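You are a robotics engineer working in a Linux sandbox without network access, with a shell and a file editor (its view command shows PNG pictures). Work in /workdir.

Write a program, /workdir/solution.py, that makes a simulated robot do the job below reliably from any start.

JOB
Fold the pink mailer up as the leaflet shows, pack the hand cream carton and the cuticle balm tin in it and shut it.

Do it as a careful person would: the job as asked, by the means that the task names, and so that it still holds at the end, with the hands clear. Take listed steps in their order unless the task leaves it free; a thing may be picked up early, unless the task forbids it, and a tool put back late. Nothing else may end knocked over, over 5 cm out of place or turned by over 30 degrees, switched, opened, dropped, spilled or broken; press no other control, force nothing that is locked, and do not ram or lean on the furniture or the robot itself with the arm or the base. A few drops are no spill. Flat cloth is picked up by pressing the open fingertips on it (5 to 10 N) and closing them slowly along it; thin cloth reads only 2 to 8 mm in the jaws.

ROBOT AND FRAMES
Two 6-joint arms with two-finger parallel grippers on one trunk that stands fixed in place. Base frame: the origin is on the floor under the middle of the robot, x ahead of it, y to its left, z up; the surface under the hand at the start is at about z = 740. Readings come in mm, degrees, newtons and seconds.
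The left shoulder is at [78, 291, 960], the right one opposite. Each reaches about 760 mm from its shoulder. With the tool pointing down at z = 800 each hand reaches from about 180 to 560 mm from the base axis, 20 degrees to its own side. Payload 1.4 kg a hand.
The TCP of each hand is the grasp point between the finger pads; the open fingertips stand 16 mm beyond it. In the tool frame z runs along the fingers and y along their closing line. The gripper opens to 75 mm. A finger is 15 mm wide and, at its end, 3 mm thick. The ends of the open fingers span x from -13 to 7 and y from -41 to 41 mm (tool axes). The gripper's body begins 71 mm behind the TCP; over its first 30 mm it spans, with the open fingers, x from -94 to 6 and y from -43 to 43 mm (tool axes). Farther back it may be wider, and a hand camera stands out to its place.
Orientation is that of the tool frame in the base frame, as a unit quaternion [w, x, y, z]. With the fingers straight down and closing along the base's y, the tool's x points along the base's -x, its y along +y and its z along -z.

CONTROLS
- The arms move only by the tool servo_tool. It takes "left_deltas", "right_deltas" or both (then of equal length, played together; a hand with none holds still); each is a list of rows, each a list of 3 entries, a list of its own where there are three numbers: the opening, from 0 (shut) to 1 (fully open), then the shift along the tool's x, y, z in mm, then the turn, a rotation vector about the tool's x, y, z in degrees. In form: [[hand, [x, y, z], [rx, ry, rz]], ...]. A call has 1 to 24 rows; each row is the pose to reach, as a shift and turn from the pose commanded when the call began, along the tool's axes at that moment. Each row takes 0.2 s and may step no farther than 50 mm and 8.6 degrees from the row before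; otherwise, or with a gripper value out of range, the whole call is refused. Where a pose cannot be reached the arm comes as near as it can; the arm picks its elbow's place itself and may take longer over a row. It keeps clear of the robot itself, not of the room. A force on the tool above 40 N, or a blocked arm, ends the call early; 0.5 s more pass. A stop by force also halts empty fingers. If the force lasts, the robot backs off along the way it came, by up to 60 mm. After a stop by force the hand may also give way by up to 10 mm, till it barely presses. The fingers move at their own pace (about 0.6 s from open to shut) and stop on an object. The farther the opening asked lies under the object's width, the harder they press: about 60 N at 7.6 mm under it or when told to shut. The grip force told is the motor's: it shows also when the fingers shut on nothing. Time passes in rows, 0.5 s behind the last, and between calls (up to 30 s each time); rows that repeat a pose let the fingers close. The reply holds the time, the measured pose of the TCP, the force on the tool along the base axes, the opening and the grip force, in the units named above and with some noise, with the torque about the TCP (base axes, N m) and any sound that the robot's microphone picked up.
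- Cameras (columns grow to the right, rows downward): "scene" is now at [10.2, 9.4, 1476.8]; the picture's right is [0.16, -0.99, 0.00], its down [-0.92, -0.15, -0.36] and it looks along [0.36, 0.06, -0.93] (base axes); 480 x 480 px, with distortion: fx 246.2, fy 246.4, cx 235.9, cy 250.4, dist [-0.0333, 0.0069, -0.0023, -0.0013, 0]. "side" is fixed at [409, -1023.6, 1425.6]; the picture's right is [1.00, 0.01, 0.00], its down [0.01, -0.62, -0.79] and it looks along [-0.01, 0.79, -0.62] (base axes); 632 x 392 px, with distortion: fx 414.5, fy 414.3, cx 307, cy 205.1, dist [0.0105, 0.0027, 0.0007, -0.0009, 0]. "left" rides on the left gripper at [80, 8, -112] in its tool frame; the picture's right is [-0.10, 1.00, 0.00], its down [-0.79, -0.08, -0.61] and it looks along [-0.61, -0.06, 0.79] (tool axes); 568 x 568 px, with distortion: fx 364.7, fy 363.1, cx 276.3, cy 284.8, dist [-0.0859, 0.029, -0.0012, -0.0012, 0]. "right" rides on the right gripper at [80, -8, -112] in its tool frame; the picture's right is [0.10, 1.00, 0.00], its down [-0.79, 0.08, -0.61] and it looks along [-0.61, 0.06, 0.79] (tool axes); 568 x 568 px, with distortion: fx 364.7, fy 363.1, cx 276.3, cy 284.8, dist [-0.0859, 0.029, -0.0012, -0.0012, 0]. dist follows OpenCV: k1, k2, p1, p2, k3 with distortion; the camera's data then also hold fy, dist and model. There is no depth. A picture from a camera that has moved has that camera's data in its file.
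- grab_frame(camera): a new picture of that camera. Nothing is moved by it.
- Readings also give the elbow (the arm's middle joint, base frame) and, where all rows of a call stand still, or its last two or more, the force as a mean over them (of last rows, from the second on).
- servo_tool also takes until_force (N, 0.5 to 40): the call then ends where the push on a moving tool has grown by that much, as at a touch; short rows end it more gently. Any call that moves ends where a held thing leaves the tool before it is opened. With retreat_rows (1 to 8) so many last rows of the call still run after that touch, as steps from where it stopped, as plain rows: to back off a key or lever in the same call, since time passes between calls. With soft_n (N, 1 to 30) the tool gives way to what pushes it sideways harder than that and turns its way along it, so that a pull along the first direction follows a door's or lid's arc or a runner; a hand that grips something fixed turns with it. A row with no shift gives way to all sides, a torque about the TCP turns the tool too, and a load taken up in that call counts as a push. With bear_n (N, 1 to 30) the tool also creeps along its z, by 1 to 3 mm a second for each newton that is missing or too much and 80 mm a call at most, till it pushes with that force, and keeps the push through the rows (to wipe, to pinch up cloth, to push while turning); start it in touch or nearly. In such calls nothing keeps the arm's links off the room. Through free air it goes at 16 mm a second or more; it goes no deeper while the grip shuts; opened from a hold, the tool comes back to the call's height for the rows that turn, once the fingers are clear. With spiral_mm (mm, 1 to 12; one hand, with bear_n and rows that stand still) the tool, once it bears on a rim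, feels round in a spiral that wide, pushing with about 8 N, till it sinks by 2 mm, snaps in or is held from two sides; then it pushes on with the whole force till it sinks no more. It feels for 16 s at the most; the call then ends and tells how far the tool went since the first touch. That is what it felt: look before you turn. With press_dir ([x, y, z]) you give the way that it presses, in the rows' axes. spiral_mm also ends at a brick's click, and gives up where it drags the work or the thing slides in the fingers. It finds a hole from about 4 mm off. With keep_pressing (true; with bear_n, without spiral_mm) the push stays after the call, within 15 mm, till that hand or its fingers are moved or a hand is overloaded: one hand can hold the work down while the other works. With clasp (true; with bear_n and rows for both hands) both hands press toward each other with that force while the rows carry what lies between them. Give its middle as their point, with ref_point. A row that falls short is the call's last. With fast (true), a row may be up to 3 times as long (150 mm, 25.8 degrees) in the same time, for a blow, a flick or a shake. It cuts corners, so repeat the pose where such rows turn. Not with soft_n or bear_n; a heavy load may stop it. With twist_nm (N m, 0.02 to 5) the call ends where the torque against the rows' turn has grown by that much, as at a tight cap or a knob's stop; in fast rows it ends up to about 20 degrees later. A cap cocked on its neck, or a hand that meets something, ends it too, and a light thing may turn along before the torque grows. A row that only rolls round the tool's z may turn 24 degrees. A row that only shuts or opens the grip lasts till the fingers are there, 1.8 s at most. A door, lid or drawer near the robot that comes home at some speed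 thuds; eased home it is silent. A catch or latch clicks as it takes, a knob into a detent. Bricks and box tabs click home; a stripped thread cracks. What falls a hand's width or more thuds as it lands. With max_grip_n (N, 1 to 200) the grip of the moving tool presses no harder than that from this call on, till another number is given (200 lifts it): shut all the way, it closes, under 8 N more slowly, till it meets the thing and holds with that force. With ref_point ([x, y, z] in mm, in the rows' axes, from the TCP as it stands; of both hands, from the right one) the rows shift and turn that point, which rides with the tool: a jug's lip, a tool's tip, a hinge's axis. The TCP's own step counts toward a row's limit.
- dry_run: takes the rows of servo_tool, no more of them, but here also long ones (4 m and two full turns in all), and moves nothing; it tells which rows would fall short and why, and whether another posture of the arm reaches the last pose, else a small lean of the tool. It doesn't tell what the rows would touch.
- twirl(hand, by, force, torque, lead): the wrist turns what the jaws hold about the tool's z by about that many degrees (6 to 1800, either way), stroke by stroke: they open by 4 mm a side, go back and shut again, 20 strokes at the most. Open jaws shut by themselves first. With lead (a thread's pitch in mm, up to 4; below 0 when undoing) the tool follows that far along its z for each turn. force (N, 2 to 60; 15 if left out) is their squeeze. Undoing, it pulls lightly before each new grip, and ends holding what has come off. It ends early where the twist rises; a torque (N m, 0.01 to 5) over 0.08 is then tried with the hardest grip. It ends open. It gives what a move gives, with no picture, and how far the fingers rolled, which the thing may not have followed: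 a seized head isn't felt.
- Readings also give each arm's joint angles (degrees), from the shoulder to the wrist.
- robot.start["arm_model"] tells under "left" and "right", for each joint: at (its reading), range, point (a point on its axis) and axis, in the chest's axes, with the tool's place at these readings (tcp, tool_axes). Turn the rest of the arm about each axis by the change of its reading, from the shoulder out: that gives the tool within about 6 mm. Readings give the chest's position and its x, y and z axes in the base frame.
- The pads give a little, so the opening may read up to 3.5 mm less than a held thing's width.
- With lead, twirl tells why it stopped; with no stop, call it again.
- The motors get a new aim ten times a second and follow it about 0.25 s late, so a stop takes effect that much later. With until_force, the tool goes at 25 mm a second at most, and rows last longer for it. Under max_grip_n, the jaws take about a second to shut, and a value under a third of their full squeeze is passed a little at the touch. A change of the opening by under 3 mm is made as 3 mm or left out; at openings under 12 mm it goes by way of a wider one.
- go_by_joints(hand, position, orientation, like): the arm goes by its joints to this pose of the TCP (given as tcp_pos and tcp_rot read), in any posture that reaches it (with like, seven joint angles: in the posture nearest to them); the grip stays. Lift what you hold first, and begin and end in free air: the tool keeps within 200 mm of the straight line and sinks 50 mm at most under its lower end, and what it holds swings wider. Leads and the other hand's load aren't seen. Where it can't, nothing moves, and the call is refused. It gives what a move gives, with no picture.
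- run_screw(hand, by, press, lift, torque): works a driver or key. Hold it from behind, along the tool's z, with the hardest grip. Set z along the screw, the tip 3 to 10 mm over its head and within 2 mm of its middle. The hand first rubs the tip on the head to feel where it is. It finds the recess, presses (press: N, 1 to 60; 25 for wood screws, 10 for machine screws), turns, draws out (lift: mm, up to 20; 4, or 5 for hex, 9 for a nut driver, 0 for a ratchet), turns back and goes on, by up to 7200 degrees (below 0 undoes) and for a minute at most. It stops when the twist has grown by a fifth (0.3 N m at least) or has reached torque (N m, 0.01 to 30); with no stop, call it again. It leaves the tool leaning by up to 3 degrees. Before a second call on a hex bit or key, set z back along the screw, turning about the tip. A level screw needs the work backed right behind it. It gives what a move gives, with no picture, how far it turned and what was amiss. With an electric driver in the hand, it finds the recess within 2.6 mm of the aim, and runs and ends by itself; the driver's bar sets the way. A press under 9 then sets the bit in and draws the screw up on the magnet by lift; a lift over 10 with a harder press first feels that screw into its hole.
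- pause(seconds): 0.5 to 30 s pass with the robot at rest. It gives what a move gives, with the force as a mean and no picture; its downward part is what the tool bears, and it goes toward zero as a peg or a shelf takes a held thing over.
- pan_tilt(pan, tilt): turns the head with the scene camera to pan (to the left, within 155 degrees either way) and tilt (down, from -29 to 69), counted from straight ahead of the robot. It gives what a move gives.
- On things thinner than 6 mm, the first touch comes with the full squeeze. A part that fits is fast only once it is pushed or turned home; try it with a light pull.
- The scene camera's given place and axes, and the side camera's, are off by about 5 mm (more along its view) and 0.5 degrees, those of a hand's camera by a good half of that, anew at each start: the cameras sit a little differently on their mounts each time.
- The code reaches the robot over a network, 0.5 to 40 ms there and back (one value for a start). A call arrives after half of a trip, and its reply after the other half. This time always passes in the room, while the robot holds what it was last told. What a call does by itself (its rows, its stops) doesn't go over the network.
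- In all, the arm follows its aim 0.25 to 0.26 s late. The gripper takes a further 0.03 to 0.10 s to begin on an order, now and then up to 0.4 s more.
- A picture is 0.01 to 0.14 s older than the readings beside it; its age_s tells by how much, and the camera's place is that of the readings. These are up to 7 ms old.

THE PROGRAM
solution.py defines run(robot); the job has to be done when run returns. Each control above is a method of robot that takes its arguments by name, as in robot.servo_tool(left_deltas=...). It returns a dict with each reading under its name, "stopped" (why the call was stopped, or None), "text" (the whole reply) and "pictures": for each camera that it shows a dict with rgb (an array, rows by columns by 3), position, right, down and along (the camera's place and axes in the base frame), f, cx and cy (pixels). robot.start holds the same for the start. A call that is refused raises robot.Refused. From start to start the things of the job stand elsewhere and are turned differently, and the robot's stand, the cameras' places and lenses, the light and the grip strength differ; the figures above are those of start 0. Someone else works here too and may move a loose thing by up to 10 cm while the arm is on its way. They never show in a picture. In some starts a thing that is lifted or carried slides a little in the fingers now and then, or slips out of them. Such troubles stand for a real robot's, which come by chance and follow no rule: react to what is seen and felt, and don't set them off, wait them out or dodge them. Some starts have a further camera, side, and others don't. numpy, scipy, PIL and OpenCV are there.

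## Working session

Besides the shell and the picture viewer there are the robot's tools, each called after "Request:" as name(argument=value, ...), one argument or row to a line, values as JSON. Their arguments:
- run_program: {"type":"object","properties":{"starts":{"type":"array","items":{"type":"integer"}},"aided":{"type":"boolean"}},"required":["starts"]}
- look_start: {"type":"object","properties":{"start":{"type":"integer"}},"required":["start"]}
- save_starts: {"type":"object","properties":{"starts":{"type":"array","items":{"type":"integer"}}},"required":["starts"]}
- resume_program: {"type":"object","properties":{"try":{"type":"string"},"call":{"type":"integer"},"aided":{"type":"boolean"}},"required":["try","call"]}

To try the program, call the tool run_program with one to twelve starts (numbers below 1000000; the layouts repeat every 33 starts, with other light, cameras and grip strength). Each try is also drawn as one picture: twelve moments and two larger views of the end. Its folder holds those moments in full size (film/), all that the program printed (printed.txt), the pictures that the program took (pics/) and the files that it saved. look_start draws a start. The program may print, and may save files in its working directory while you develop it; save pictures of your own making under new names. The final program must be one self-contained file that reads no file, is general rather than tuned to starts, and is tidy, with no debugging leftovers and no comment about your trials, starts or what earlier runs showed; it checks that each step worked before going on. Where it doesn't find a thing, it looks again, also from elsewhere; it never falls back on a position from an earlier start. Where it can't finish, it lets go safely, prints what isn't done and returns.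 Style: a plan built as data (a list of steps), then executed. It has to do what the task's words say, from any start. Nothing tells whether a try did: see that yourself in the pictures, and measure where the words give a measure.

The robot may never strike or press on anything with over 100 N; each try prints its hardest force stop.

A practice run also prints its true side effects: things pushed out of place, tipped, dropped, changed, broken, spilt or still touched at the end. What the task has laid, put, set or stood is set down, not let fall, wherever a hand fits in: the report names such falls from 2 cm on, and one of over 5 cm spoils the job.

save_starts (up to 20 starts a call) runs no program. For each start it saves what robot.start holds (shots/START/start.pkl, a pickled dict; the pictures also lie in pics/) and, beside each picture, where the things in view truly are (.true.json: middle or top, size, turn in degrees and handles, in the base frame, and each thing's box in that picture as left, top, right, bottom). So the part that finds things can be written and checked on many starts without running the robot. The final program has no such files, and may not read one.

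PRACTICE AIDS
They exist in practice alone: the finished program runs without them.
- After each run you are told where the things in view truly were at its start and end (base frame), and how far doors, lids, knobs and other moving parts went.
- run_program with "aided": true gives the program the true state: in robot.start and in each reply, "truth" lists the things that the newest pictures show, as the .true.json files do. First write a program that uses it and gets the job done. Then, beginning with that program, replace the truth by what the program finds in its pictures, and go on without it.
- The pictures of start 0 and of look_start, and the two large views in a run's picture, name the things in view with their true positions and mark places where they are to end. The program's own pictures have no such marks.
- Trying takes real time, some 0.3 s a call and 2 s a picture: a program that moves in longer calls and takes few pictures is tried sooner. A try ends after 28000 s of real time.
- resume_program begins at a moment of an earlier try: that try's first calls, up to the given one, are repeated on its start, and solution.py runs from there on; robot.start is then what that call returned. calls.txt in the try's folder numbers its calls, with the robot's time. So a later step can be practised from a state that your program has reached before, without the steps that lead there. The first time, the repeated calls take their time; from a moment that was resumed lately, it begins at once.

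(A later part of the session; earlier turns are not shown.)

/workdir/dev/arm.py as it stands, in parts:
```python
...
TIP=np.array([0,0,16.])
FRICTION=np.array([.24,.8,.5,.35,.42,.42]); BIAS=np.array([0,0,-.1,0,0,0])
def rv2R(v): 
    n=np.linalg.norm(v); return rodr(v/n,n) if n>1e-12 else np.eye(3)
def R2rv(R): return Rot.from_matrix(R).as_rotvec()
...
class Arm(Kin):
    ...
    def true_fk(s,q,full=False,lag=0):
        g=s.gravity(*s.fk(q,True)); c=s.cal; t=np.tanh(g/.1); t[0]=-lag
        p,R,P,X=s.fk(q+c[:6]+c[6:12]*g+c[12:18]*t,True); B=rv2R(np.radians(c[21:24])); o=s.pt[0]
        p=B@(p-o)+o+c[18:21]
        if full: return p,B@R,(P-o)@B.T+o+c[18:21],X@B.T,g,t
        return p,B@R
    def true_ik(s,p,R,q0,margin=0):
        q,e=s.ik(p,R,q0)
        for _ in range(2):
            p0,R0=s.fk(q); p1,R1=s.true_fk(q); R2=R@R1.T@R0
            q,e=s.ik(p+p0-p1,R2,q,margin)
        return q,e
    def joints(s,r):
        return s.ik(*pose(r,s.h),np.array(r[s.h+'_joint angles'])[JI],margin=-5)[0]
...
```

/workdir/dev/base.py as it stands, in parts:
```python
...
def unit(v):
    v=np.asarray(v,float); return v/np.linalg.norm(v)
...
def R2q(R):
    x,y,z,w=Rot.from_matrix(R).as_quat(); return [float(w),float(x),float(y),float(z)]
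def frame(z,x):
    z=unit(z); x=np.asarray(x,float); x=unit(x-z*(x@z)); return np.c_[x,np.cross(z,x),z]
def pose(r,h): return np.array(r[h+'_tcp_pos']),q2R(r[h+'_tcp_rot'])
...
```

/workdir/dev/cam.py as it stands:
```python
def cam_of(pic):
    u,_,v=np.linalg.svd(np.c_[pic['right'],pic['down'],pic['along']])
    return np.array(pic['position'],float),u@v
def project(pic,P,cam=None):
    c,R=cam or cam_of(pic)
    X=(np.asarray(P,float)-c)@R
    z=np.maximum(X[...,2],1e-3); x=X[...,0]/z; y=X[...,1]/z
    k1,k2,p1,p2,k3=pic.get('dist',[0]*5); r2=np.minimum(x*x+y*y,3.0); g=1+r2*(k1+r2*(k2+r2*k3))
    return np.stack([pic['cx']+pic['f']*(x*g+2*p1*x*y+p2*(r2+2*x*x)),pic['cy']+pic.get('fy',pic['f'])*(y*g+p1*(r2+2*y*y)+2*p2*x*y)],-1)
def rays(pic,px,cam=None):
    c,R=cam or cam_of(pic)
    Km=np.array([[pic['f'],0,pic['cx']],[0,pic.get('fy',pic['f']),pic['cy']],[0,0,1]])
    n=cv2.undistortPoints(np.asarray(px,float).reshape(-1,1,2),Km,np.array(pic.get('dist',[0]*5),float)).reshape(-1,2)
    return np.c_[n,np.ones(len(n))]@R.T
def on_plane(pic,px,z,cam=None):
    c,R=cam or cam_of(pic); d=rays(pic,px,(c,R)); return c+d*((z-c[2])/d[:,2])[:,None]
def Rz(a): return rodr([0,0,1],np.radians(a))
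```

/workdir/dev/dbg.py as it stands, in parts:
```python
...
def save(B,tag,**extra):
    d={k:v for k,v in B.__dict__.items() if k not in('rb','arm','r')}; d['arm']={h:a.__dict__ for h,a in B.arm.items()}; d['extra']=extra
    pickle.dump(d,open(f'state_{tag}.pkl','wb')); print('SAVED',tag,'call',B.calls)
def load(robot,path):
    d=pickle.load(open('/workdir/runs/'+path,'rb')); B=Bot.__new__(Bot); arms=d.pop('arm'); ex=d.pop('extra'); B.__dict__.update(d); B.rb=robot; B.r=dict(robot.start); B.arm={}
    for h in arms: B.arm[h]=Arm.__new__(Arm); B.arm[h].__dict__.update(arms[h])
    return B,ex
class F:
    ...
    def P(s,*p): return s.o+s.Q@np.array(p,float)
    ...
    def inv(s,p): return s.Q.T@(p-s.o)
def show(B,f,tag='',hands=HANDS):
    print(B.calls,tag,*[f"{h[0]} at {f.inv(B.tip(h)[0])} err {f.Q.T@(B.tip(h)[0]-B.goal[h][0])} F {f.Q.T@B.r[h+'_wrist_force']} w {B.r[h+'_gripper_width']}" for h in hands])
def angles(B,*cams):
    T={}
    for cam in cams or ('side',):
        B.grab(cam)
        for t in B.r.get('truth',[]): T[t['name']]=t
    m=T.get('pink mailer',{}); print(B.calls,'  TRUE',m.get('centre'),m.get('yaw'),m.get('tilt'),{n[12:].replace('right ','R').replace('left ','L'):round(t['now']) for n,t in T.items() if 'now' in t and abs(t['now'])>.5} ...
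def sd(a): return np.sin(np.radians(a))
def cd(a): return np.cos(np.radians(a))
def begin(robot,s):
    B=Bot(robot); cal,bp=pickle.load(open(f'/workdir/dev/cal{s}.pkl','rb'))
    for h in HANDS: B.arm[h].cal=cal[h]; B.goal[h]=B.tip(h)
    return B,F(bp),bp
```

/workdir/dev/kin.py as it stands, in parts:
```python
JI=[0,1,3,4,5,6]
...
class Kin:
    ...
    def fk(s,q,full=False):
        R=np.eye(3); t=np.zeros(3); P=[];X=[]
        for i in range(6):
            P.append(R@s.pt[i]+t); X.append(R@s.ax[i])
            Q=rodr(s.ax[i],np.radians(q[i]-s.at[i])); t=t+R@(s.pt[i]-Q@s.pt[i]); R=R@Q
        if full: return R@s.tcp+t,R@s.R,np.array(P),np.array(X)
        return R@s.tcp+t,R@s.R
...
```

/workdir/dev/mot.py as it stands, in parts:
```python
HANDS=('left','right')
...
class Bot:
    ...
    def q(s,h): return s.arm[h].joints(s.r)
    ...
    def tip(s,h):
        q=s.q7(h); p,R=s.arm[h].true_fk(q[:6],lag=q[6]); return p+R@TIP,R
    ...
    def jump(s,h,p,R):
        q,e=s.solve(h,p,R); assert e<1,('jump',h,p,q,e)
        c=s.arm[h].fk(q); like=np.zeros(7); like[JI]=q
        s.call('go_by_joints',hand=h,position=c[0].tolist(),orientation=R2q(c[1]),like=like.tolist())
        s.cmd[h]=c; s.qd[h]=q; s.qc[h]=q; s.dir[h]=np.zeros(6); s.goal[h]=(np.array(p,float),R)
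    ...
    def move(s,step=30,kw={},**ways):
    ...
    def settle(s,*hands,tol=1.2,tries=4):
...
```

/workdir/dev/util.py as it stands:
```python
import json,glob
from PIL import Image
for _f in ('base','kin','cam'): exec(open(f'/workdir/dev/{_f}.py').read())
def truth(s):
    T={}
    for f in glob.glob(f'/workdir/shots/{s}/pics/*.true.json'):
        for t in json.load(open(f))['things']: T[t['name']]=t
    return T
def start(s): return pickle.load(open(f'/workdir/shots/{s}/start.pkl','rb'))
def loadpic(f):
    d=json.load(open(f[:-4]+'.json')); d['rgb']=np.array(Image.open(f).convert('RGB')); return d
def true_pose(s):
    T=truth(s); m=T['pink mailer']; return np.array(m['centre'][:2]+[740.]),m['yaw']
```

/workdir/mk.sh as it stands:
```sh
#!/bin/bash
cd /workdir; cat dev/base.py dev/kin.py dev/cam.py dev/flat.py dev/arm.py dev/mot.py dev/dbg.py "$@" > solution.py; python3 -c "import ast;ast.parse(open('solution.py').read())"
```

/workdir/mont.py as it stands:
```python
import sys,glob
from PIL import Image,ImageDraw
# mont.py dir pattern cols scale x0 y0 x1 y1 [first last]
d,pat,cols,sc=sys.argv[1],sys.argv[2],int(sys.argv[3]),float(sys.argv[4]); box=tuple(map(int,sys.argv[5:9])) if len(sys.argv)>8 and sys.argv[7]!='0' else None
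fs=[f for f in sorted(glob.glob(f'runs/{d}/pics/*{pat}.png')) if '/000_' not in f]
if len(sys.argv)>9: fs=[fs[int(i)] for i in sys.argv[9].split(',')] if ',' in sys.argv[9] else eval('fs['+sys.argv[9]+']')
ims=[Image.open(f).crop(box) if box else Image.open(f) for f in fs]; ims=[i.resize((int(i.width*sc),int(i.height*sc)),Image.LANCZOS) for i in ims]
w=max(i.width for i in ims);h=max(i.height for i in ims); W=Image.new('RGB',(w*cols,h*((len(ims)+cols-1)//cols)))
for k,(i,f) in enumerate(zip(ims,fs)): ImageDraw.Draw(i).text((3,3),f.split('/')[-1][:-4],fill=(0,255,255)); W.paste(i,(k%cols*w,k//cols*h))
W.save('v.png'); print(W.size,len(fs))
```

View /workdir/v.png

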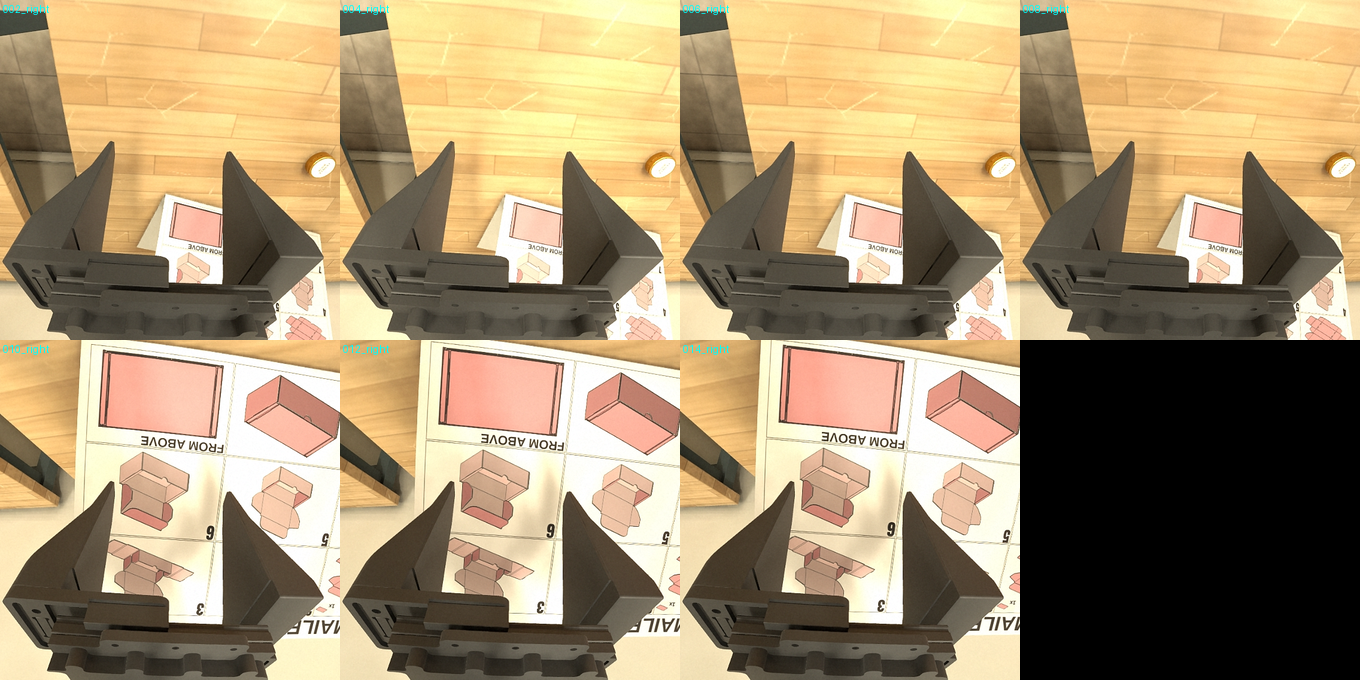

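```bash
cd /workdir; cat ov.py; python3 -c "
from PIL import Image
for i in range(3): print(Image.open(f'ov{i}.png').size)"
```

```text
import json,glob,pickle,numpy as np
from PIL import Image
ims=[]
for s in range(33):
    d=pickle.load(open(f'shots/{s}/start.pkl','rb'))
    T={}
    for f in glob.glob(f'shots/{s}/pics/*.true.json'):
        for t in json.load(open(f))['things']: T[t['name']]=t
    m=T['pink mailer']
    fw=T.get('pink mailer front wall'); 
    print(s,list(d['pictures']),m['centre'],m['size'],m['yaw'],fw and fw['axis'],[ (n[:6],t['centre'],t['size'],t['yaw']) for n,t in T.items() if 'pink' not in n], d['chest position'], d['head pan, tilt'])
    ims.append(d['pictures']['scene']['rgb'])
print([i.shape for i in ims])
for k in range(3):
    W=Image.new('RGB',(480*4,480*3))
    for i,im in enumerate(ims[k*12:k*12+12]):
        W.paste(Image.fromarray(im),((i%4)*480,(i//4)*480))
    W.save(f'ov{k}.png')
T={}
for s in range(33):
  for f in glob.glob(f'shots/{s}/pics/*.true.json'):
    for t in json.load(open(f))['things']: T[t['name']]=t
print(list(T))
(1920, 1440)
(1920, 1440)
(1920, 1440)
```

View /workdir/ov0.png

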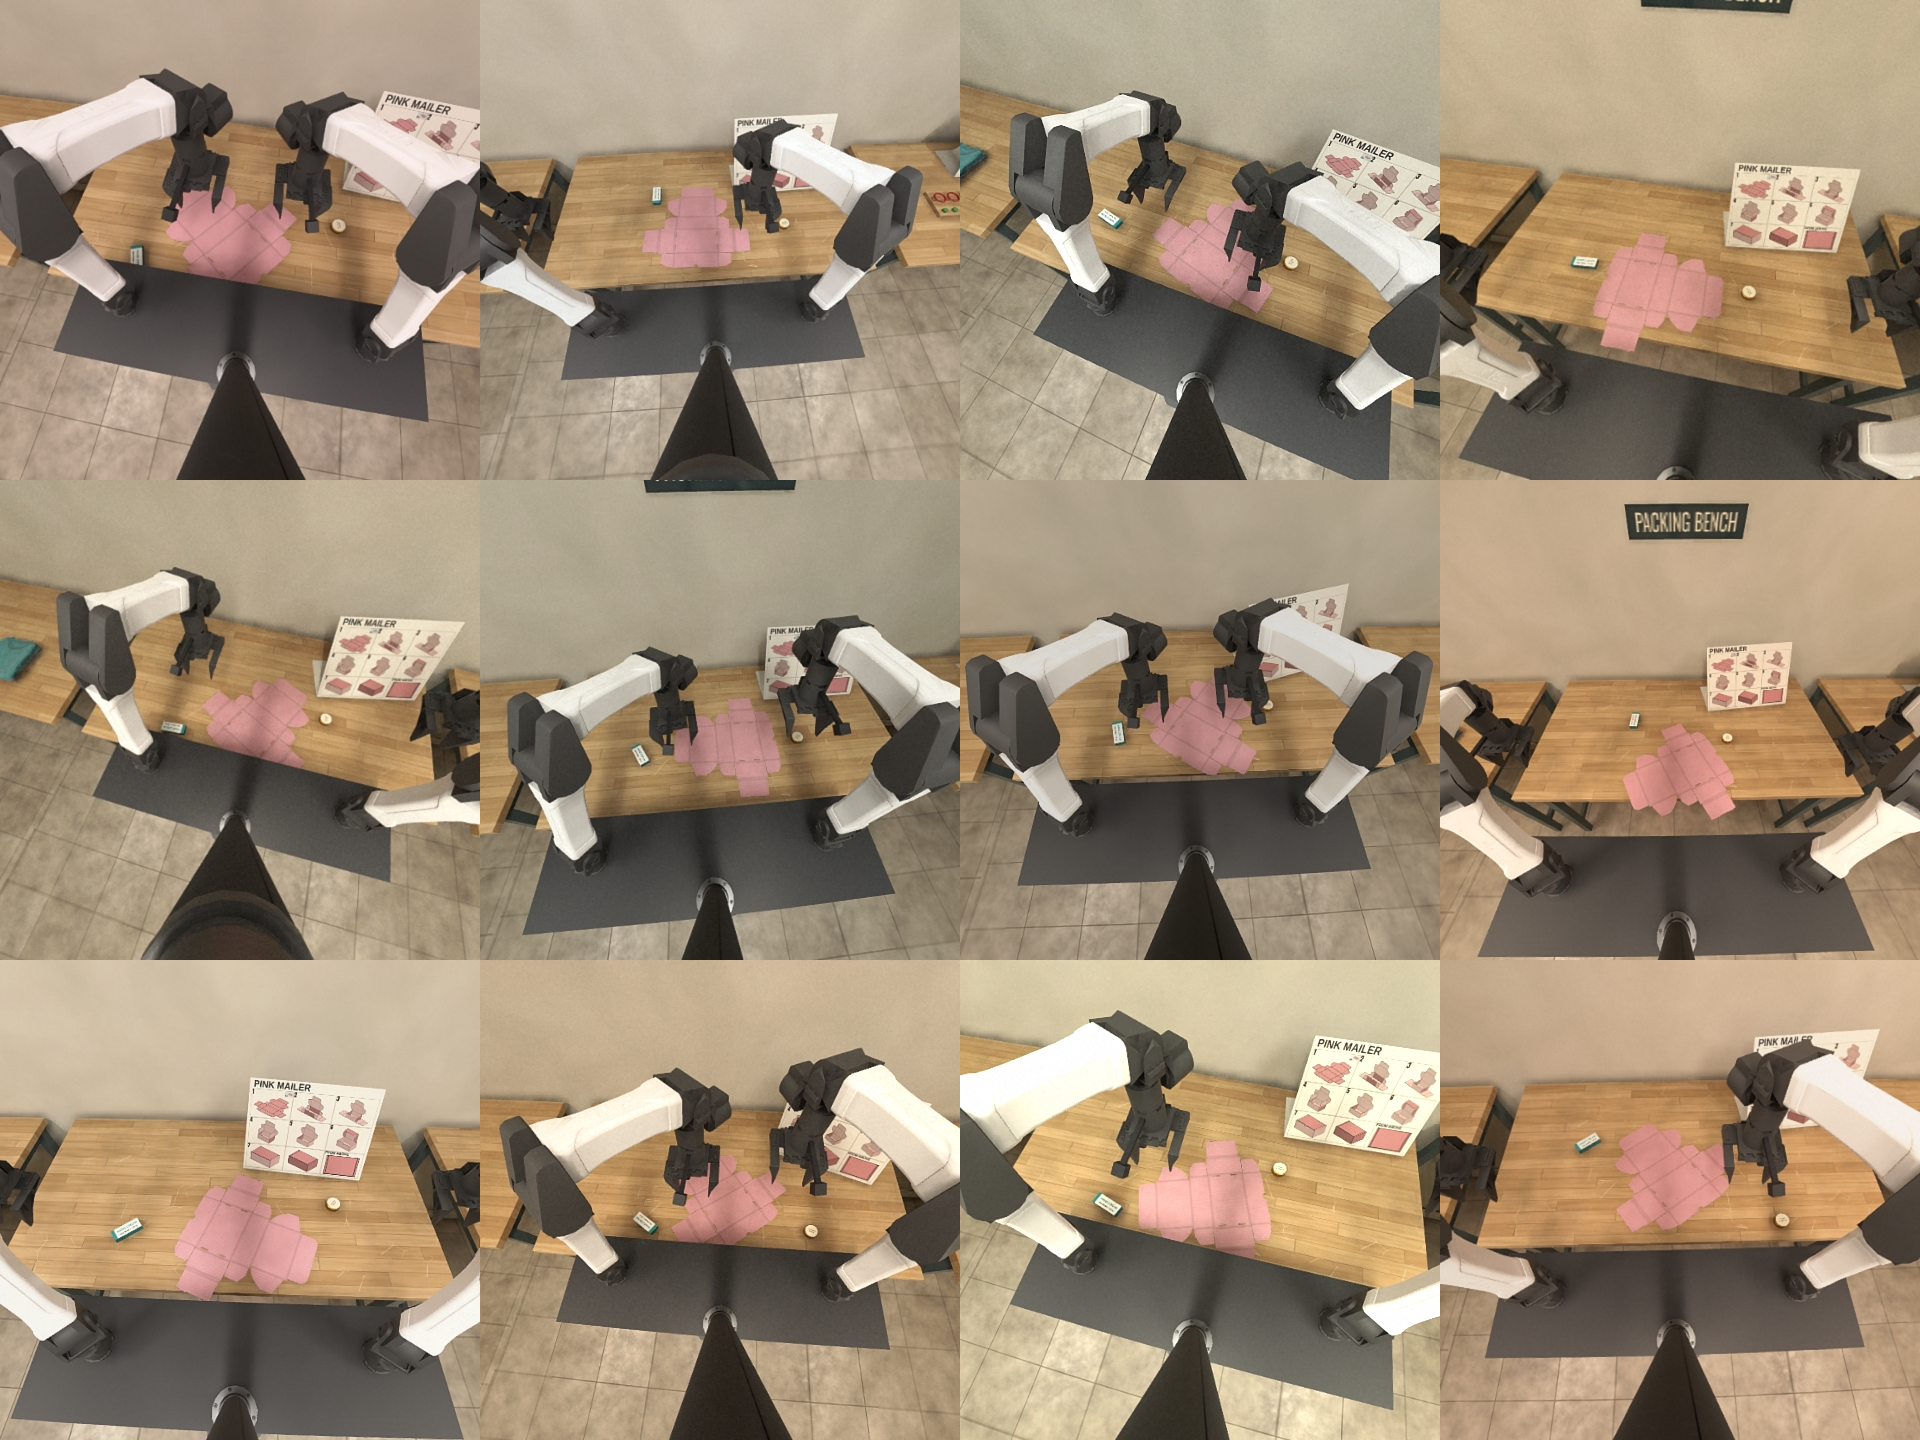

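```bash
cd /workdir
python3 - <<'E'
import pickle
for s in (32,1,18):
    cal,bp=pickle.load(open(f'dev/cal{s}.pkl','rb')); print(s,bp)
E
cat > dev/e1.py <<'E'
def run(robot):
    B,f,bp=begin(robot,32); log=[]
    def L(h): log.append((h,B.qc[h].copy(),B.q(h),np.array(B.r[h+'_wrist_force']),np.array(B.r[h+'_wrist_torque'])))
    print({h:(B.tip(h)[0],B.q(h)) for h in HANDS})
    B.jump('left',[300,330,900],frame([0,0,-1],[-1,0,0]))
    h='right'; g=np.array([0,40,3.])
    def W(f,z,a): return (f.P(g[0],g[1],z),f.R([0,0,-1],[sd(a),-cd(a),0]),1)
    a=40
    B.jump(h,*W(f,60,a)[:2]); B.move(right=[W(f,8,a)]); B.settle(h); show(B,f,'above',[h]); L(h)
    for z in (0,-10,-20):
        B.move(right=[W(f,z,a)]); show(B,f,f'z{z}',[h]); L(h)
    for k in np.linspace(0,1,5)[1:]:
        f1=F(bp+(np.array([380,50,-180])-bp)*k)
        B.move(right=[W(f1,-20,a)],step=20); show(B,f1,'drag',[h]); L(h); angles(B,'side')
    B.move(right=[W(f1,10,a)]); L(h); angles(B,'side')
    for d in ([15,0,0],[-15,0,0],[0,15,0],[0,-15,0]):
        p,R,_=W(F([400,-220,-180]),5,a); B.move(right=[(p+[0,0,30],R),(p,R)]) if d==[15,0,0] else 0
        B.move(right=[(p+[0,0,-35],R)]); L(h); B.move(right=[(p+[0,0,-35]+np.array(d),R)]); L(h)
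    B.move(right=[(p+[0,0,-35],R@rv2R(np.array([0,0,.1])))]); L(h)
    B.move(right=[(p+[0,0,-35],R@rv2R(np.array([0.1,0,0])))]); L(h)
    B.move(right=[(p+[0,0,100],R)]); L(h); angles(B,'side','scene')
    pickle.dump((log,B.arm[h].__dict__),open('log.pkl','wb')); save(B,'a')
E
./mk.sh dev/e1.py
```

```text
32 [424.91108636 -28.20008987 -80.67948967]
1 [383.11694953  50.60680889 -93.31813042]
18 [428.54665881  71.78970069 -80.22077339]
```

Request:
run_program(
  starts=[32],
  aided=true,
)

```text
start 32: the program crashed; ended at 1 s after 1 calls; force stops 0; side effects: none; picture: runs/017_start32/film.png
truly, at the start (base frame, mm): pink mailer middle [424.0, -33.0, 741.0], turned -81.0 degrees; hand cream carton middle [510.0, 248.0, 750.0], turned -178.0 degrees; pink mailer inside top [427.0, -32.0, 743.0], turned -81.0 degrees; cuticle balm tin middle [546.0, -325.0, 749.0], turned -139.0 degrees; pink mailer left inner wall middle [393.0, 159.0, 741.0], turned to 0.0 degrees (shut 90.0, open 0.0); pink mailer right inner wall middle [454.0, -224.0, 741.0], turned to 0.0 degrees (shut 90.0, open 0.0); pink mailer left wall top middle [399.0, 125.0, 741.0], turned to 0.0 degrees (shut 90.0, open 0.0); pink mailer right wall top middle [448.0, -191.0, 741.0], turned to 0.0 degrees (shut 90.0, open 0.0); pink mailer right front ear middle [356.0, -160.0, 741.0], turned to -0.0 degrees (shut 90.0, open 0.0)
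truly, at the end (base frame, mm): pink mailer middle [424.0, -33.0, 741.0], turned -81.0 degrees; hand cream carton middle [510.0, 248.0, 750.0], turned -178.0 degrees; pink mailer inside top [427.0, -32.0, 743.0], turned -81.0 degrees; cuticle balm tin middle [546.0, -325.0, 749.0], turned -139.0 degrees; pink mailer left inner wall middle [393.0, 159.0, 741.0], turned to 0.0 degrees (shut 90.0, open 0.0); pink mailer left wall top middle [399.0, 125.0, 741.0], turned to 0.0 degrees (shut 90.0, open 0.0); pink mailer left outer wall middle [404.0, 91.0, 741.0], turned to -0.0 degrees (shut 90.0, open 0.0); pink mailer left front ear middle [320.0, 68.0, 741.0], turned to -0.0 degrees (shut 90.0, open 0.0); pink mailer left back ear middle [491.0, 94.0, 741.0], turned to 0.0 degrees (shut 90.0, open 0.0); pink mailer left lid wing middle [580.0, 98.0, 741.0], turned to 0.0 degrees (shut 90.0, open 0.0); pink mailer right inner wall middle [454.0, -224.0, 741.0], turned to 0.0 degrees (shut 90.0, open 0.0); pink mailer front wall middle [337.0, -46.0, 741.0], turned to 0.0 degrees (shut 90.0, open 0.0); pink mailer right wall top middle [448.0, -191.0, 741.0], turned to 0.0 degrees (shut 90.0, open 0.0); pink mailer back wall middle [511.0, -19.0, 741.0], turned to -0.0 degrees (shut 90.0, open 0.0); pink mailer right front ear middle [356.0, -160.0, 741.0], turned to -0.0 degrees (shut 90.0, open 0.0)
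truly, parts that move: pink mailer left inner wall turns from 90 (shut) to 0 (open) degrees: 0 at the start, 0 to 0 on the way, 0 at the end; pink mailer right inner wall turns from 90 (shut) to 0 (open) degrees: 0 at the start, 0 to 0 on the way, 0 at the end; pink mailer left wall top turns from 90 (shut) to 0 (open) degrees: 0 at the start, 0 to 0 on the way, 0 at the end; pink mailer right wall top turns from 90 (shut) to 0 (open) degrees: 0 at the start, 0 to 0 on the way, 0 at the end; pink mailer right front ear turns from 90 (shut) to 0 (open) degrees: -0 at the start, -0 to -0 on the way, -0 at the end; pink mailer left outer wall turns from 90 (shut) to 0 (open) degrees: -0 at the start, -0 to -0 on the way, -0 at the end; pink mailer left front ear turns from 90 (shut) to 0 (open) degrees: -0 at the start, -0 to -0 on the way, -0 at the end; pink mailer left back ear turns from 90 (shut) to 0 (open) degrees: 0 at the start, 0 to 0 on the way, 0 at the end
{'left': (array([339.2, 505.9, 937. ]), array([-31.7,  24.8,  80.4,  74. ,  90.3, -31.4])), 'right': (array([ 315.7, -544.1,  935.8]), array([-39.5,  24. ,  81.5,  73.7,  90.7, -39.3]))}
Traceback (most recent call last):
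  File "solution.py", line 264, in run
    B.jump(h,*W(f,60,a)[:2]); B.move(right=[W(f,8,a)]); B.settle(h); show(B,f,'above',[h]); L(h)
    ~~~~~~^^^^^^^^^^^^^^^^^^
  File "solution.py", line 173, in jump
    q,e=s.solve(h,p,R); assert e<1,('jump',h,p,q,e)
                               ^^^
AssertionError: ('jump', 'right', array([464.4, -21.7, 800. ]), array([ 35.2,  74.2,  23.8,  82.3,  90.1, -10.6]), np.float64(14.712170679098008))
```

```bash
cd /workdir; cat >> dev/dbg.py <<'E'
OFF={32:np.array([.9,4.8,.3])}
def tpose(B,s=32,cam='side'):
    angles(B,cam); m=[t for t in B.r['truth'] if t['name']=='pink mailer'][0]
    return np.array([*m['centre'][:2],m['yaw']])+OFF[s]
E
cat > dev/e1.py <<'E'
def run(robot):
    B,f,bp=begin(robot,32); log=[]
    def L(h): log.append((h,B.qc[h].copy(),B.q(h),np.array(B.r[h+'_wrist_force']),np.array(B.r[h+'_wrist_torque'])))
    h='left'; g=np.array([-40,-40,3.])
    def W(f,z,a): return (f.P(g[0],g[1],z),f.R([0,0,-1],[sd(a),-cd(a),0]),1)
    a=15
    B.jump(h,*W(f,60,a)[:2]); B.move(left=[W(f,8,a)]); B.settle(h); show(B,f,'above',[h]); L(h)
    for z in (0,-10,-20):
        B.move(left=[W(f,z,a)]); show(B,f,f'z{z}',[h]); L(h)
    for k in np.linspace(0,1,5)[1:]:
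        f1=F(bp+(np.array([370,50,-180])-bp)*k)
        B.move(left=[W(f1,-20,a)],step=20); show(B,f1,'drag',[h]); L(h); angles(B,'side')
    B.move(left=[W(f1,10,a)]); L(h); B.move(left=[W(f1,50,a)]); angles(B,'side')
    p,R=np.array([330,340,745.]),frame([0,0,-1],[-1,0,0]); B.move(left=[(p+[0,0,40],R),(p,R)])
    for d in ([15,0,0],[-15,0,0],[0,15,0],[0,-15,0]):
        B.move(left=[(p+[0,0,-25],R)]); L(h); B.move(left=[(p+[0,0,-25]+np.array(d),R)]); L(h)
    B.move(left=[(p+[0,0,-25],R@rv2R(np.array([0,0,.1])))]); L(h)
    B.move(left=[(p+[0,0,-25],R@rv2R(np.array([0.1,0,0])))]); L(h)
    B.move(left=[(p+[0,0,100],R)]); L(h); angles(B,'side','scene')
    pickle.dump((log,B.arm[h].__dict__),open('log.pkl','wb')); save(B,'a')
E
./mk.sh dev/e1.py
```

```text
(no output)
```

Request:
run_program(
  starts=[32],
  aided=true,
)

```text
start 32: the program ran to its end; ended at 28 s after 34 calls; force stops 0; side effects: none; picture: runs/018_start32/film.png
truly, at the start (base frame, mm): pink mailer middle [424.0, -33.0, 741.0], turned -81.0 degrees; hand cream carton middle [510.0, 248.0, 750.0], turned -178.0 degrees; pink mailer inside top [427.0, -32.0, 743.0], turned -81.0 degrees; cuticle balm tin middle [546.0, -325.0, 749.0], turned -139.0 degrees; pink mailer left inner wall middle [393.0, 159.0, 741.0], turned to 0.0 degrees (shut 90.0, open 0.0); pink mailer right inner wall middle [454.0, -224.0, 741.0], turned to 0.0 degrees (shut 90.0, open 0.0); pink mailer left wall top middle [399.0, 125.0, 741.0], turned to 0.0 degrees (shut 90.0, open 0.0); pink mailer right wall top middle [448.0, -191.0, 741.0], turned to 0.0 degrees (shut 90.0, open 0.0); pink mailer right front ear middle [356.0, -160.0, 741.0], turned to -0.0 degrees (shut 90.0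, open 0.0)
truly, at the end (base frame, mm): pink mailer middle [445.0, -3.0, 742.0], turned -100.0 degrees; hand cream carton middle [510.0, 248.0, 750.0], turned -178.0 degrees; pink mailer inside top [449.0, -4.0, 743.0], turned -100.0 degrees; cuticle balm tin middle [546.0, -325.0, 749.0], turned -139.0 degrees; pink mailer left inner wall middle [478.0, 188.0, 742.0], turned to 0.0 degrees (shut 90.0, open 0.0); pink mailer left front ear middle [379.0, 125.0, 742.0], turned to 0.1 degrees (shut 90.0, open 0.0); pink mailer left wall top middle [473.0, 154.0, 742.0], turned to 0.0 degrees (shut 90.0, open 0.0); pink mailer left outer wall middle [467.0, 120.0, 742.0], turned to 0.0 degrees (shut 90.0, open 0.0); pink mailer left back ear middle [550.0, 95.0, 742.0], turned to 0.1 degrees (shut 90.0, open 0.0); pink mailer front wall middle [359.0, 12.0, 742.0], turned to 0.1 degrees (shut 90.0, open 0.0); pink mailer left lid wing middle [635.0, 70.0, 742.0], turned to 0.1 degrees (shut 90.0, open 0.0); pink mailer right inner wall middle [412.0, -194.0, 742.0], turned to 0.0 degrees (shut 90.0, open 0.0); pink mailer back wall middle [532.0, -18.0, 742.0], turned to -0.0 degrees (shut 90.0, open 0.0)
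truly, parts that move: pink mailer left inner wall turns from 90 (shut) to 0 (open) degrees: 0 at the start, 0 to 0 on the way, 0 at the end; pink mailer right inner wall turns from 90 (shut) to 0 (open) degrees: 0 at the start, 0 to 0 on the way, 0 at the end; pink mailer left wall top turns from 90 (shut) to 0 (open) degrees: 0 at the start, 0 to 0 on the way, 0 at the end; pink mailer right wall top turns from 90 (shut) to 0 (open) degrees: 0 at the start, 0 to 0 on the way, 0 at the end; pink mailer right front ear turns from 90 (shut) to 0 (open) degrees: -0 at the start, -0 to -0 on the way, -0 at the end; pink mailer front wall turns from 90 (shut) to 0 (open) degrees: 0 at the start, 0 to 0.1 on the way, 0.1 at the end; pink mailer left front ear turns from 90 (shut) to 0 (open) degrees: -0 at the start, -0 to 0.1 on the way, 0.1 at the end; pink mailer left outer wall turns from 90 (shut) to 0 (open) degrees: -0 at the start, -0 to -0 on the way, 0 at the end
6 above l at [-41.3 -41.1   6.7] err [-1.3 -1.1 -1.3] F [ 3.2  3.8 -0.6] w 74.9
7 z0 l at [-39.4 -39.4   3. ] err [0.6 0.6 3. ] F [-2.  -1.8  3.3] w 74.9
8 z-10 l at [-39.4 -39.3   2.5] err [ 0.6  0.7 12.5] F [-1.5 -0.1  6.4] w 74.9
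9 z-20 l at [-39.6 -39.4   2. ] err [ 0.4  0.6 22. ] F [-1.9 -0.8 11. ] w 74.9
10 drag l at [-17.  -42.5   5.3] err [23.  -2.5 25.3] F [ 3.7 -1.1  7.3] w 74.9
11   TRUE [428.0, -25.0, 741.0] -83.0 0 {}
12 drag l at [-18.4 -35.5   4.9] err [21.6  4.5 24.9] F [4.8 4.1 9.4] w 74.5
13   TRUE [435.0, -12.0, 741.0] -90.0 0 {}
14 drag l at [-28.1 -34.8   3.7] err [11.9  5.2 23.7] F [1.7 2.8 7.8] w 74.9
15   TRUE [442.0, -3.0, 742.0] -98.0 0 {}
16 drag l at [-24.4 -39.6   3.9] err [15.6  0.4 23.9] F [2.4 1.2 8.7] w 74.9
17   TRUE [444.0, -3.0, 741.0] -100.0 0 {}
20   TRUE [445.0, -3.0, 742.0] -100.0 0 {}
34   TRUE [445.0, -3.0, 742.0] -100.0 0 {}
SAVED a call 34
```

```bash
cd /workdir; python3 mont.py 018_start32 side 3 1.5 150 100 480 380; cat > dev/t7.py <<'E'
exec(open('/workdir/dev/util.py').read()); exec(open('/workdir/dev/arm.py').read())
log,d=pickle.load(open('/workdir/runs/018_start32/log.pkl','rb')); a=Arm.__new__(Arm); a.__dict__.update(d)
T=[];D=[]
for h,qc,q,F,M in log:
    p,R,P,X=a.fk(q,True); tau=np.cross(X,p-P)@F/1000+X@M; T.append(tau); D.append(qc-q)
T=np.array(T);D=np.array(D); np.set_printoptions(precision=2)
for j in range(6):
    A=np.c_[D[:,j],np.ones(len(D))]; k=np.linalg.lstsq(A,T[:,j],rcond=None)[0]; print(j,k,k[0]*57.3,np.std(A@k-T[:,j]),np.std(T[:,j]))
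print(np.c_[D,[l[3] for l in log]])
E
python3 dev/t7.py
```

```text
(1485, 840) 6
0 [-1.15 -0.08] -65.83568119448475 0.1888887700570295 0.9005311512379315
1 [-0.94 -1.  ] -54.12735600991832 0.7724278842641851 1.6793601461763945
2 [-1.59 -0.05] -91.03074769964184 0.5665940549335237 1.1332927776369808
3 [-0.21 -0.17] -11.75148816115263 0.6610928347919786 0.7765704748032566
4 [-0.19 -0.08] -10.622746817148016 0.137264551331002 0.3045835778922545
5 [-0.15  0.02] -8.446591048947871 0.07181012553211663 0.17217206265610496
[[ 0.02 -0.82  0.5  -0.25 -0.11  0.2   4.3  -2.5  -0.6 ]
 [ 0.2   1.24  0.36 -0.47 -0.07  0.1  -2.1   1.7   3.3 ]
 [ 0.22  2.34  0.69 -1.88 -0.08  0.13 -0.3   1.5   6.4 ]
 [ 0.24  3.54  0.8  -3.2  -0.08  0.16 -1.1   1.7  11.  ]
 [-1.32  1.98  1.14 -2.68  4.43 -1.96 -2.1  -3.3   7.3 ]
 [-1.54  2.12  1.1  -3.45  3.65 -2.48  0.   -6.3   9.4 ]
 [-1.21  1.66  1.74 -4.89  1.74 -1.81 -0.4  -3.3   7.8 ]
 [-0.59  1.99  0.87 -6.37  0.42 -1.94 -2.4  -1.2   8.7 ]
 [-0.29 -1.41 -0.26 -1.27  0.31 -0.73 -1.2  -0.2  -1.6 ]
 [ 0.08  4.14  0.88 -4.64  0.34  0.38 -3.3   0.3  20.7 ]
 [ 0.33  3.37  0.1  -6.92 -0.1   0.32 -5.5   0.7  16.6 ]
 [ 0.09  2.09  1.76 -5.64  0.27 -0.14  2.8   0.6  14.5 ]
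 [-0.07  2.65  1.93 -3.28  0.57 -0.61  3.    0.8  16.2 ]
 [ 0.36  3.9   0.3  -4.45  0.29  0.19 -4.5   1.3  19.3 ]
 [-1.79  3.82  0.49 -5.19  1.16 -2.03 -1.9  -7.4  20.  ]
 [ 0.4   2.97  1.28 -4.95  0.13  0.48  2.1   2.2  14.8 ]
 [ 1.38  2.85  1.05 -4.79 -2.3   1.69  0.7   6.2  17.9 ]
 [-0.25  3.1   0.55 -3.98 -0.17 -0.41 -1.6   0.2  13.9 ]
 [-1.    3.98  1.29 -4.58 -1.84 -0.09 -0.5  -3.4  18.6 ]
 [ 0.2  -0.76 -0.41  0.3   0.43  0.39  0.1   0.7  -1.  ]]
```

View /workdir/v.png

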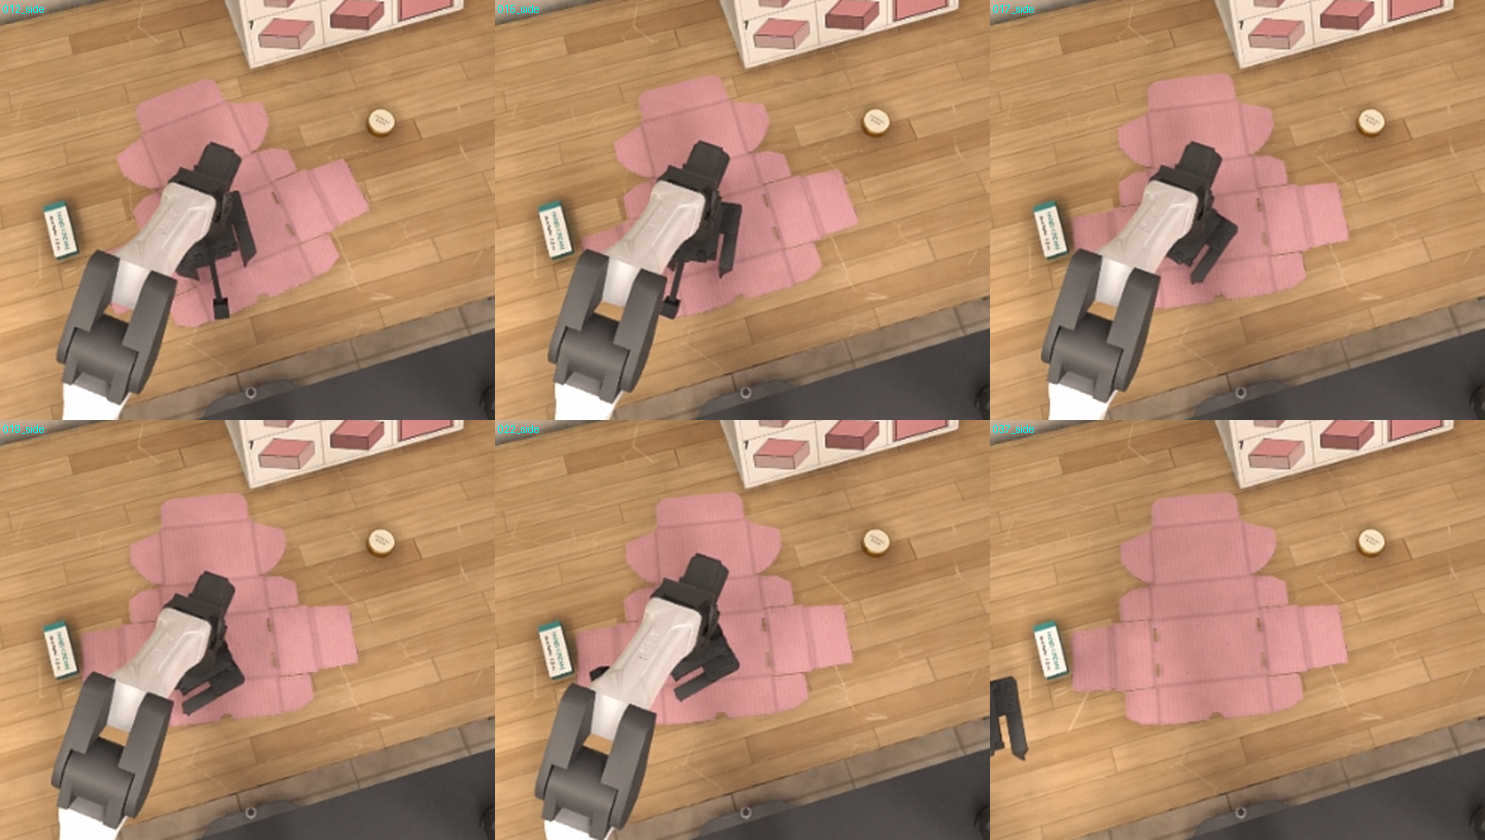

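```bash
cd /workdir; cp dev/mot.py dev/mot1.py
cat > dev/mot.py <<'E'
HANDS=('left','right'); OTHER={'left':'right','right':'left'}
KP=np.array([80,80,80,10,10,10.])
class Unreachable(Exception): pass
def slerp(R0,R1,f): return R0@rv2R(f*R2rv(R0.T@R1))
def W(p=None,R=None,w=None,f=None,n=1): return dict(p=p,R=R,w=w,f=f,n=n)
def wrench(f): return np.r_[f,np.zeros(6-len(f))].astype(float)
class Bot:
    def __init__(s,robot):
        s.rb=robot; s.r=dict(robot.start); s.arm={h:Arm(robot.start,h) for h in HANDS}; s.calls=0
        s.cmd={h:pose(s.r,h) for h in HANDS}; s.w={h:min(75,s.r[h+'_gripper_width']) for h in HANDS}; s.f={h:np.zeros(6) for h in HANDS}
        s.qd={h:s.q(h) for h in HANDS}; s.qc=dict(s.qd); s.qf=dict(s.qd); s.dir={h:np.zeros(6) for h in HANDS}; s.goal={h:s.tip(h) for h in HANDS}
    def call(s,name,**kw):
        r=getattr(s.rb,name)(**kw); s.calls+=1; s.r.update(r); return r
    def q(s,h): return s.arm[h].joints(s.r)
    def q7(s,h):
        q=s.q(h); return np.r_[q,np.clip((s.qc[h]-q)[0]/.15,-1,1)]
    def tip(s,h):
        q=s.q7(h); p,R=s.arm[h].true_fk(q[:6],lag=q[6]); return p+R@TIP,R
    def force(s,h):
        q=s.q(h); J=s.jac(h,q); return np.linalg.lstsq(J.T,KP*np.radians(s.qc[h]-q-BIAS),rcond=None)[0]
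    def jac(s,h,q):
        p,R,P,X=s.arm[h].fk(q,True); return np.r_[np.cross(X,p+R@TIP-P).T/1000,X.T]
    def solve(s,h,p,R,q0=None):
        return s.arm[h].true_ik(np.asarray(p,float)-R@TIP,R,s.qd[h] if q0 is None else q0,1.5)
    def jump(s,h,p,R):
        q,e=s.solve(h,p,R)
        if e>1:
            q0=np.array([0,50,60,70,90,0.]); q,e=s.solve(h,p,R,q0)
        if e>1: raise Unreachable(('jump',h,p,q,e))
        c=s.arm[h].fk(q); like=np.zeros(7); like[JI]=q
        s.call('go_by_joints',hand=h,position=c[0].tolist(),orientation=R2q(c[1]),like=like.tolist())
        s.cmd[h]=c; s.qd[h]=s.qc[h]=s.qf[h]=q; s.dir[h]=np.zeros(6); s.goal[h]=(np.array(p,float),R); s.f[h]=np.zeros(6)
    def move(s,step=30,kw={},**ways):
        Q={h:[] for h in ways}
        for k in range(max(map(len,ways.values()))):
            legs={}; n=1
            for h,L in ways.items():
                a=(*s.goal[h],s.w[h],s.f[h]); w=L[k] if k<len(L) else W()
                b=(a[0] if w['p'] is None else np.array(w['p'],float),a[1] if w['R'] is None else w['R'],a[2] if w['w'] is None else w['w'],a[3] if w['f'] is None else wrench(w['f']))
                legs[h]=a,b; df=np.abs(b[3]-a[3])
                n=max(n,w['n'],int(np.ceil(max(np.linalg.norm(b[0]-a[0])/step,np.degrees(np.linalg.norm(R2rv(a[1].T@b[1])))/min(6,step/3),df[2]/6,np.linalg.norm(df[:2])/3)-1e-6)))
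            for h,(a,b) in legs.items():
                for t in np.arange(1,n+1)/n:
                    p,w,f=[a[i]+(b[i]-a[i])*t for i in (0,2,3)]; R=slerp(a[1],b[1],t)
                    q,e=s.solve(h,p,R)
                    if e>1: raise Unreachable((h,p,q,e))
                    qf=q+np.degrees(s.jac(h,q).T@f/KP)
                    s.dir[h]=np.clip(s.dir[h]+(qf-s.qf[h])/.25,-1,1); s.qd[h]=q; s.qf[h]=qf; s.goal[h]=(p,R); s.w[h]=w; s.f[h]=f
                    Q[h].append((s.arm[h].clip(qf+BIAS+(FRICTION+[.12,0,0,0,0,0])*s.dir[h]),w))
        return s.send(Q,**kw)
    def send(s,Q,**kw):
        n=len(next(iter(Q.values())))
        for i in range(0,n,24):
            args={}
            for h in Q:
                p0,R0=s.cmd[h]; args[h+'_deltas']=[]
                for q,w in Q[h][i:i+24]:
                    p,R=s.cmd[h]=s.arm[h].fk(q); s.qc[h]=q
                    args[h+'_deltas'].append([float(np.clip(w/75,0,1)),(R0.T@(p-p0)).tolist(),np.degrees(R2rv(R0.T@R)).tolist()])
            r=s.call('servo_tool',**args,**kw)
            odd=[l for l in r['text'].split('\n') if not l.startswith(('t:','left_','right_','chest','head','left joints','right joints','stops so'))]
            if odd or r['stopped']: print('  !!',s.calls,odd)
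            if r['stopped']:
                for h in Q: s.cmd[h]=pose(s.r,h); s.qc[h]=s.qd[h]=s.qf[h]=s.q(h); s.goal[h]=s.tip(h); s.f[h]=np.zeros(6)
                return r['stopped']
    def settle(s,*hands,tol=1.2,tries=4):
        for _ in range(tries):
            Q={}
            for h in hands:
                if np.linalg.norm(s.tip(h)[0]-s.goal[h][0])<tol: continue
                q=s.q7(h); e=s.qd[h]-q[:6]; e[0]+=q[6]*s.arm[h].cal[12]; lag=s.qc[h]-q[:6]-BIAS
                new=np.where(e*lag>0,np.maximum(np.abs(lag),.7*FRICTION)*np.sign(e),.8*FRICTION*np.sign(e))+q[:6]+e+BIAS
                big=np.abs(e)>[.08,.1,.12,.2,.2,.4]
                s.dir[h]=np.where(big,np.sign(e),s.dir[h]); Q[h]=[(np.where(big,new,s.qc[h]),s.w[h])]
            if not Q: return
            s.send(Q)
    def grab(s,cam): return s.call('grab_frame',camera=cam)['pictures'][cam]
E
cat >> dev/kin.py <<'E'
    def clip(s,q,margin=.5): return np.clip(q,s.rng[:,0]+margin,s.rng[:,1]-margin)
E
python3 - <<'E'
s=open('/workdir/dev/dbg.py').read()
a=s.index('def show'); b=s.index('def angles')
s=s[:a]+'''def show(B,f,tag='',hands=HANDS):
    print(B.calls,tag,*[f"{h[0]} at {f.inv(B.tip(h)[0])} err {f.Q.T@(B.tip(h)[0]-B.goal[h][0])} rot {np.degrees(R2rv(B.goal[h][1].T@B.tip(h)[1]))} F {-f.Q.T@B.r[h+'_wrist_force']} w {B.r[h+'_gripper_width']} g {B.r[h+'_grip_force']}" for h in hands])
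'''+s[b:]
open('/workdir/dev/dbg.py','w').write(s)
E
cat > dev/e1.py <<'E'
def run(robot):
    B,f,bp=begin(robot,32)
    h='left'; P=12; mu=.6
    def down(p,R):
        B.move(left=[W(p+[0,0,25],R,75),W(p+[0,0,3]),W(p,f=[0,0,-P])])
    def up():
        p,R=B.tip(h); B.move(left=[W(p,R,f=[0,0,0]),W(p+[0,0,25])])
    def drag(a,b):
        d=unit(b-a); x=d if d@unit(a-[60,300,743])<0 else -d
        down(a,frame([0,0,-1],x)); F_=np.array([0,0,-P])+mu*P*d
        B.move(left=[W(f=F_),W(b,n=2)],step=20); show(B,F([0,0,0]),'drag',[h]); up()
    def twist(a,ang):
        x=Rz(-ang/2)@unit([60-a[0],300-a[1],0]); down(a,frame([0,0,-1],x)); F_=[0,0,-P,0,0,np.sign(ang)*mu*P*.039]
        B.move(left=[W(f=F_)]+[W(R=frame([0,0,-1],Rz(t)@x)) for t in np.linspace(0,ang,4)[1:]]); show(B,F([0,0,0]),'twist',[h]); up()
    B.jump(h,[370,30,800],frame([0,0,-1],[-1,1,0]))
    a=f.P(-40,-20,3); drag(a,a+[-50,-15,0]); bp=tpose(B); f=F(bp)
    twist(f.P(-30,20,3),-180-bp[2]); bp=tpose(B); f=F(bp)
    print(bp)
    save(B,'a',bp=bp)
E
./mk.sh dev/e1.py
```

```text
(no output)
```

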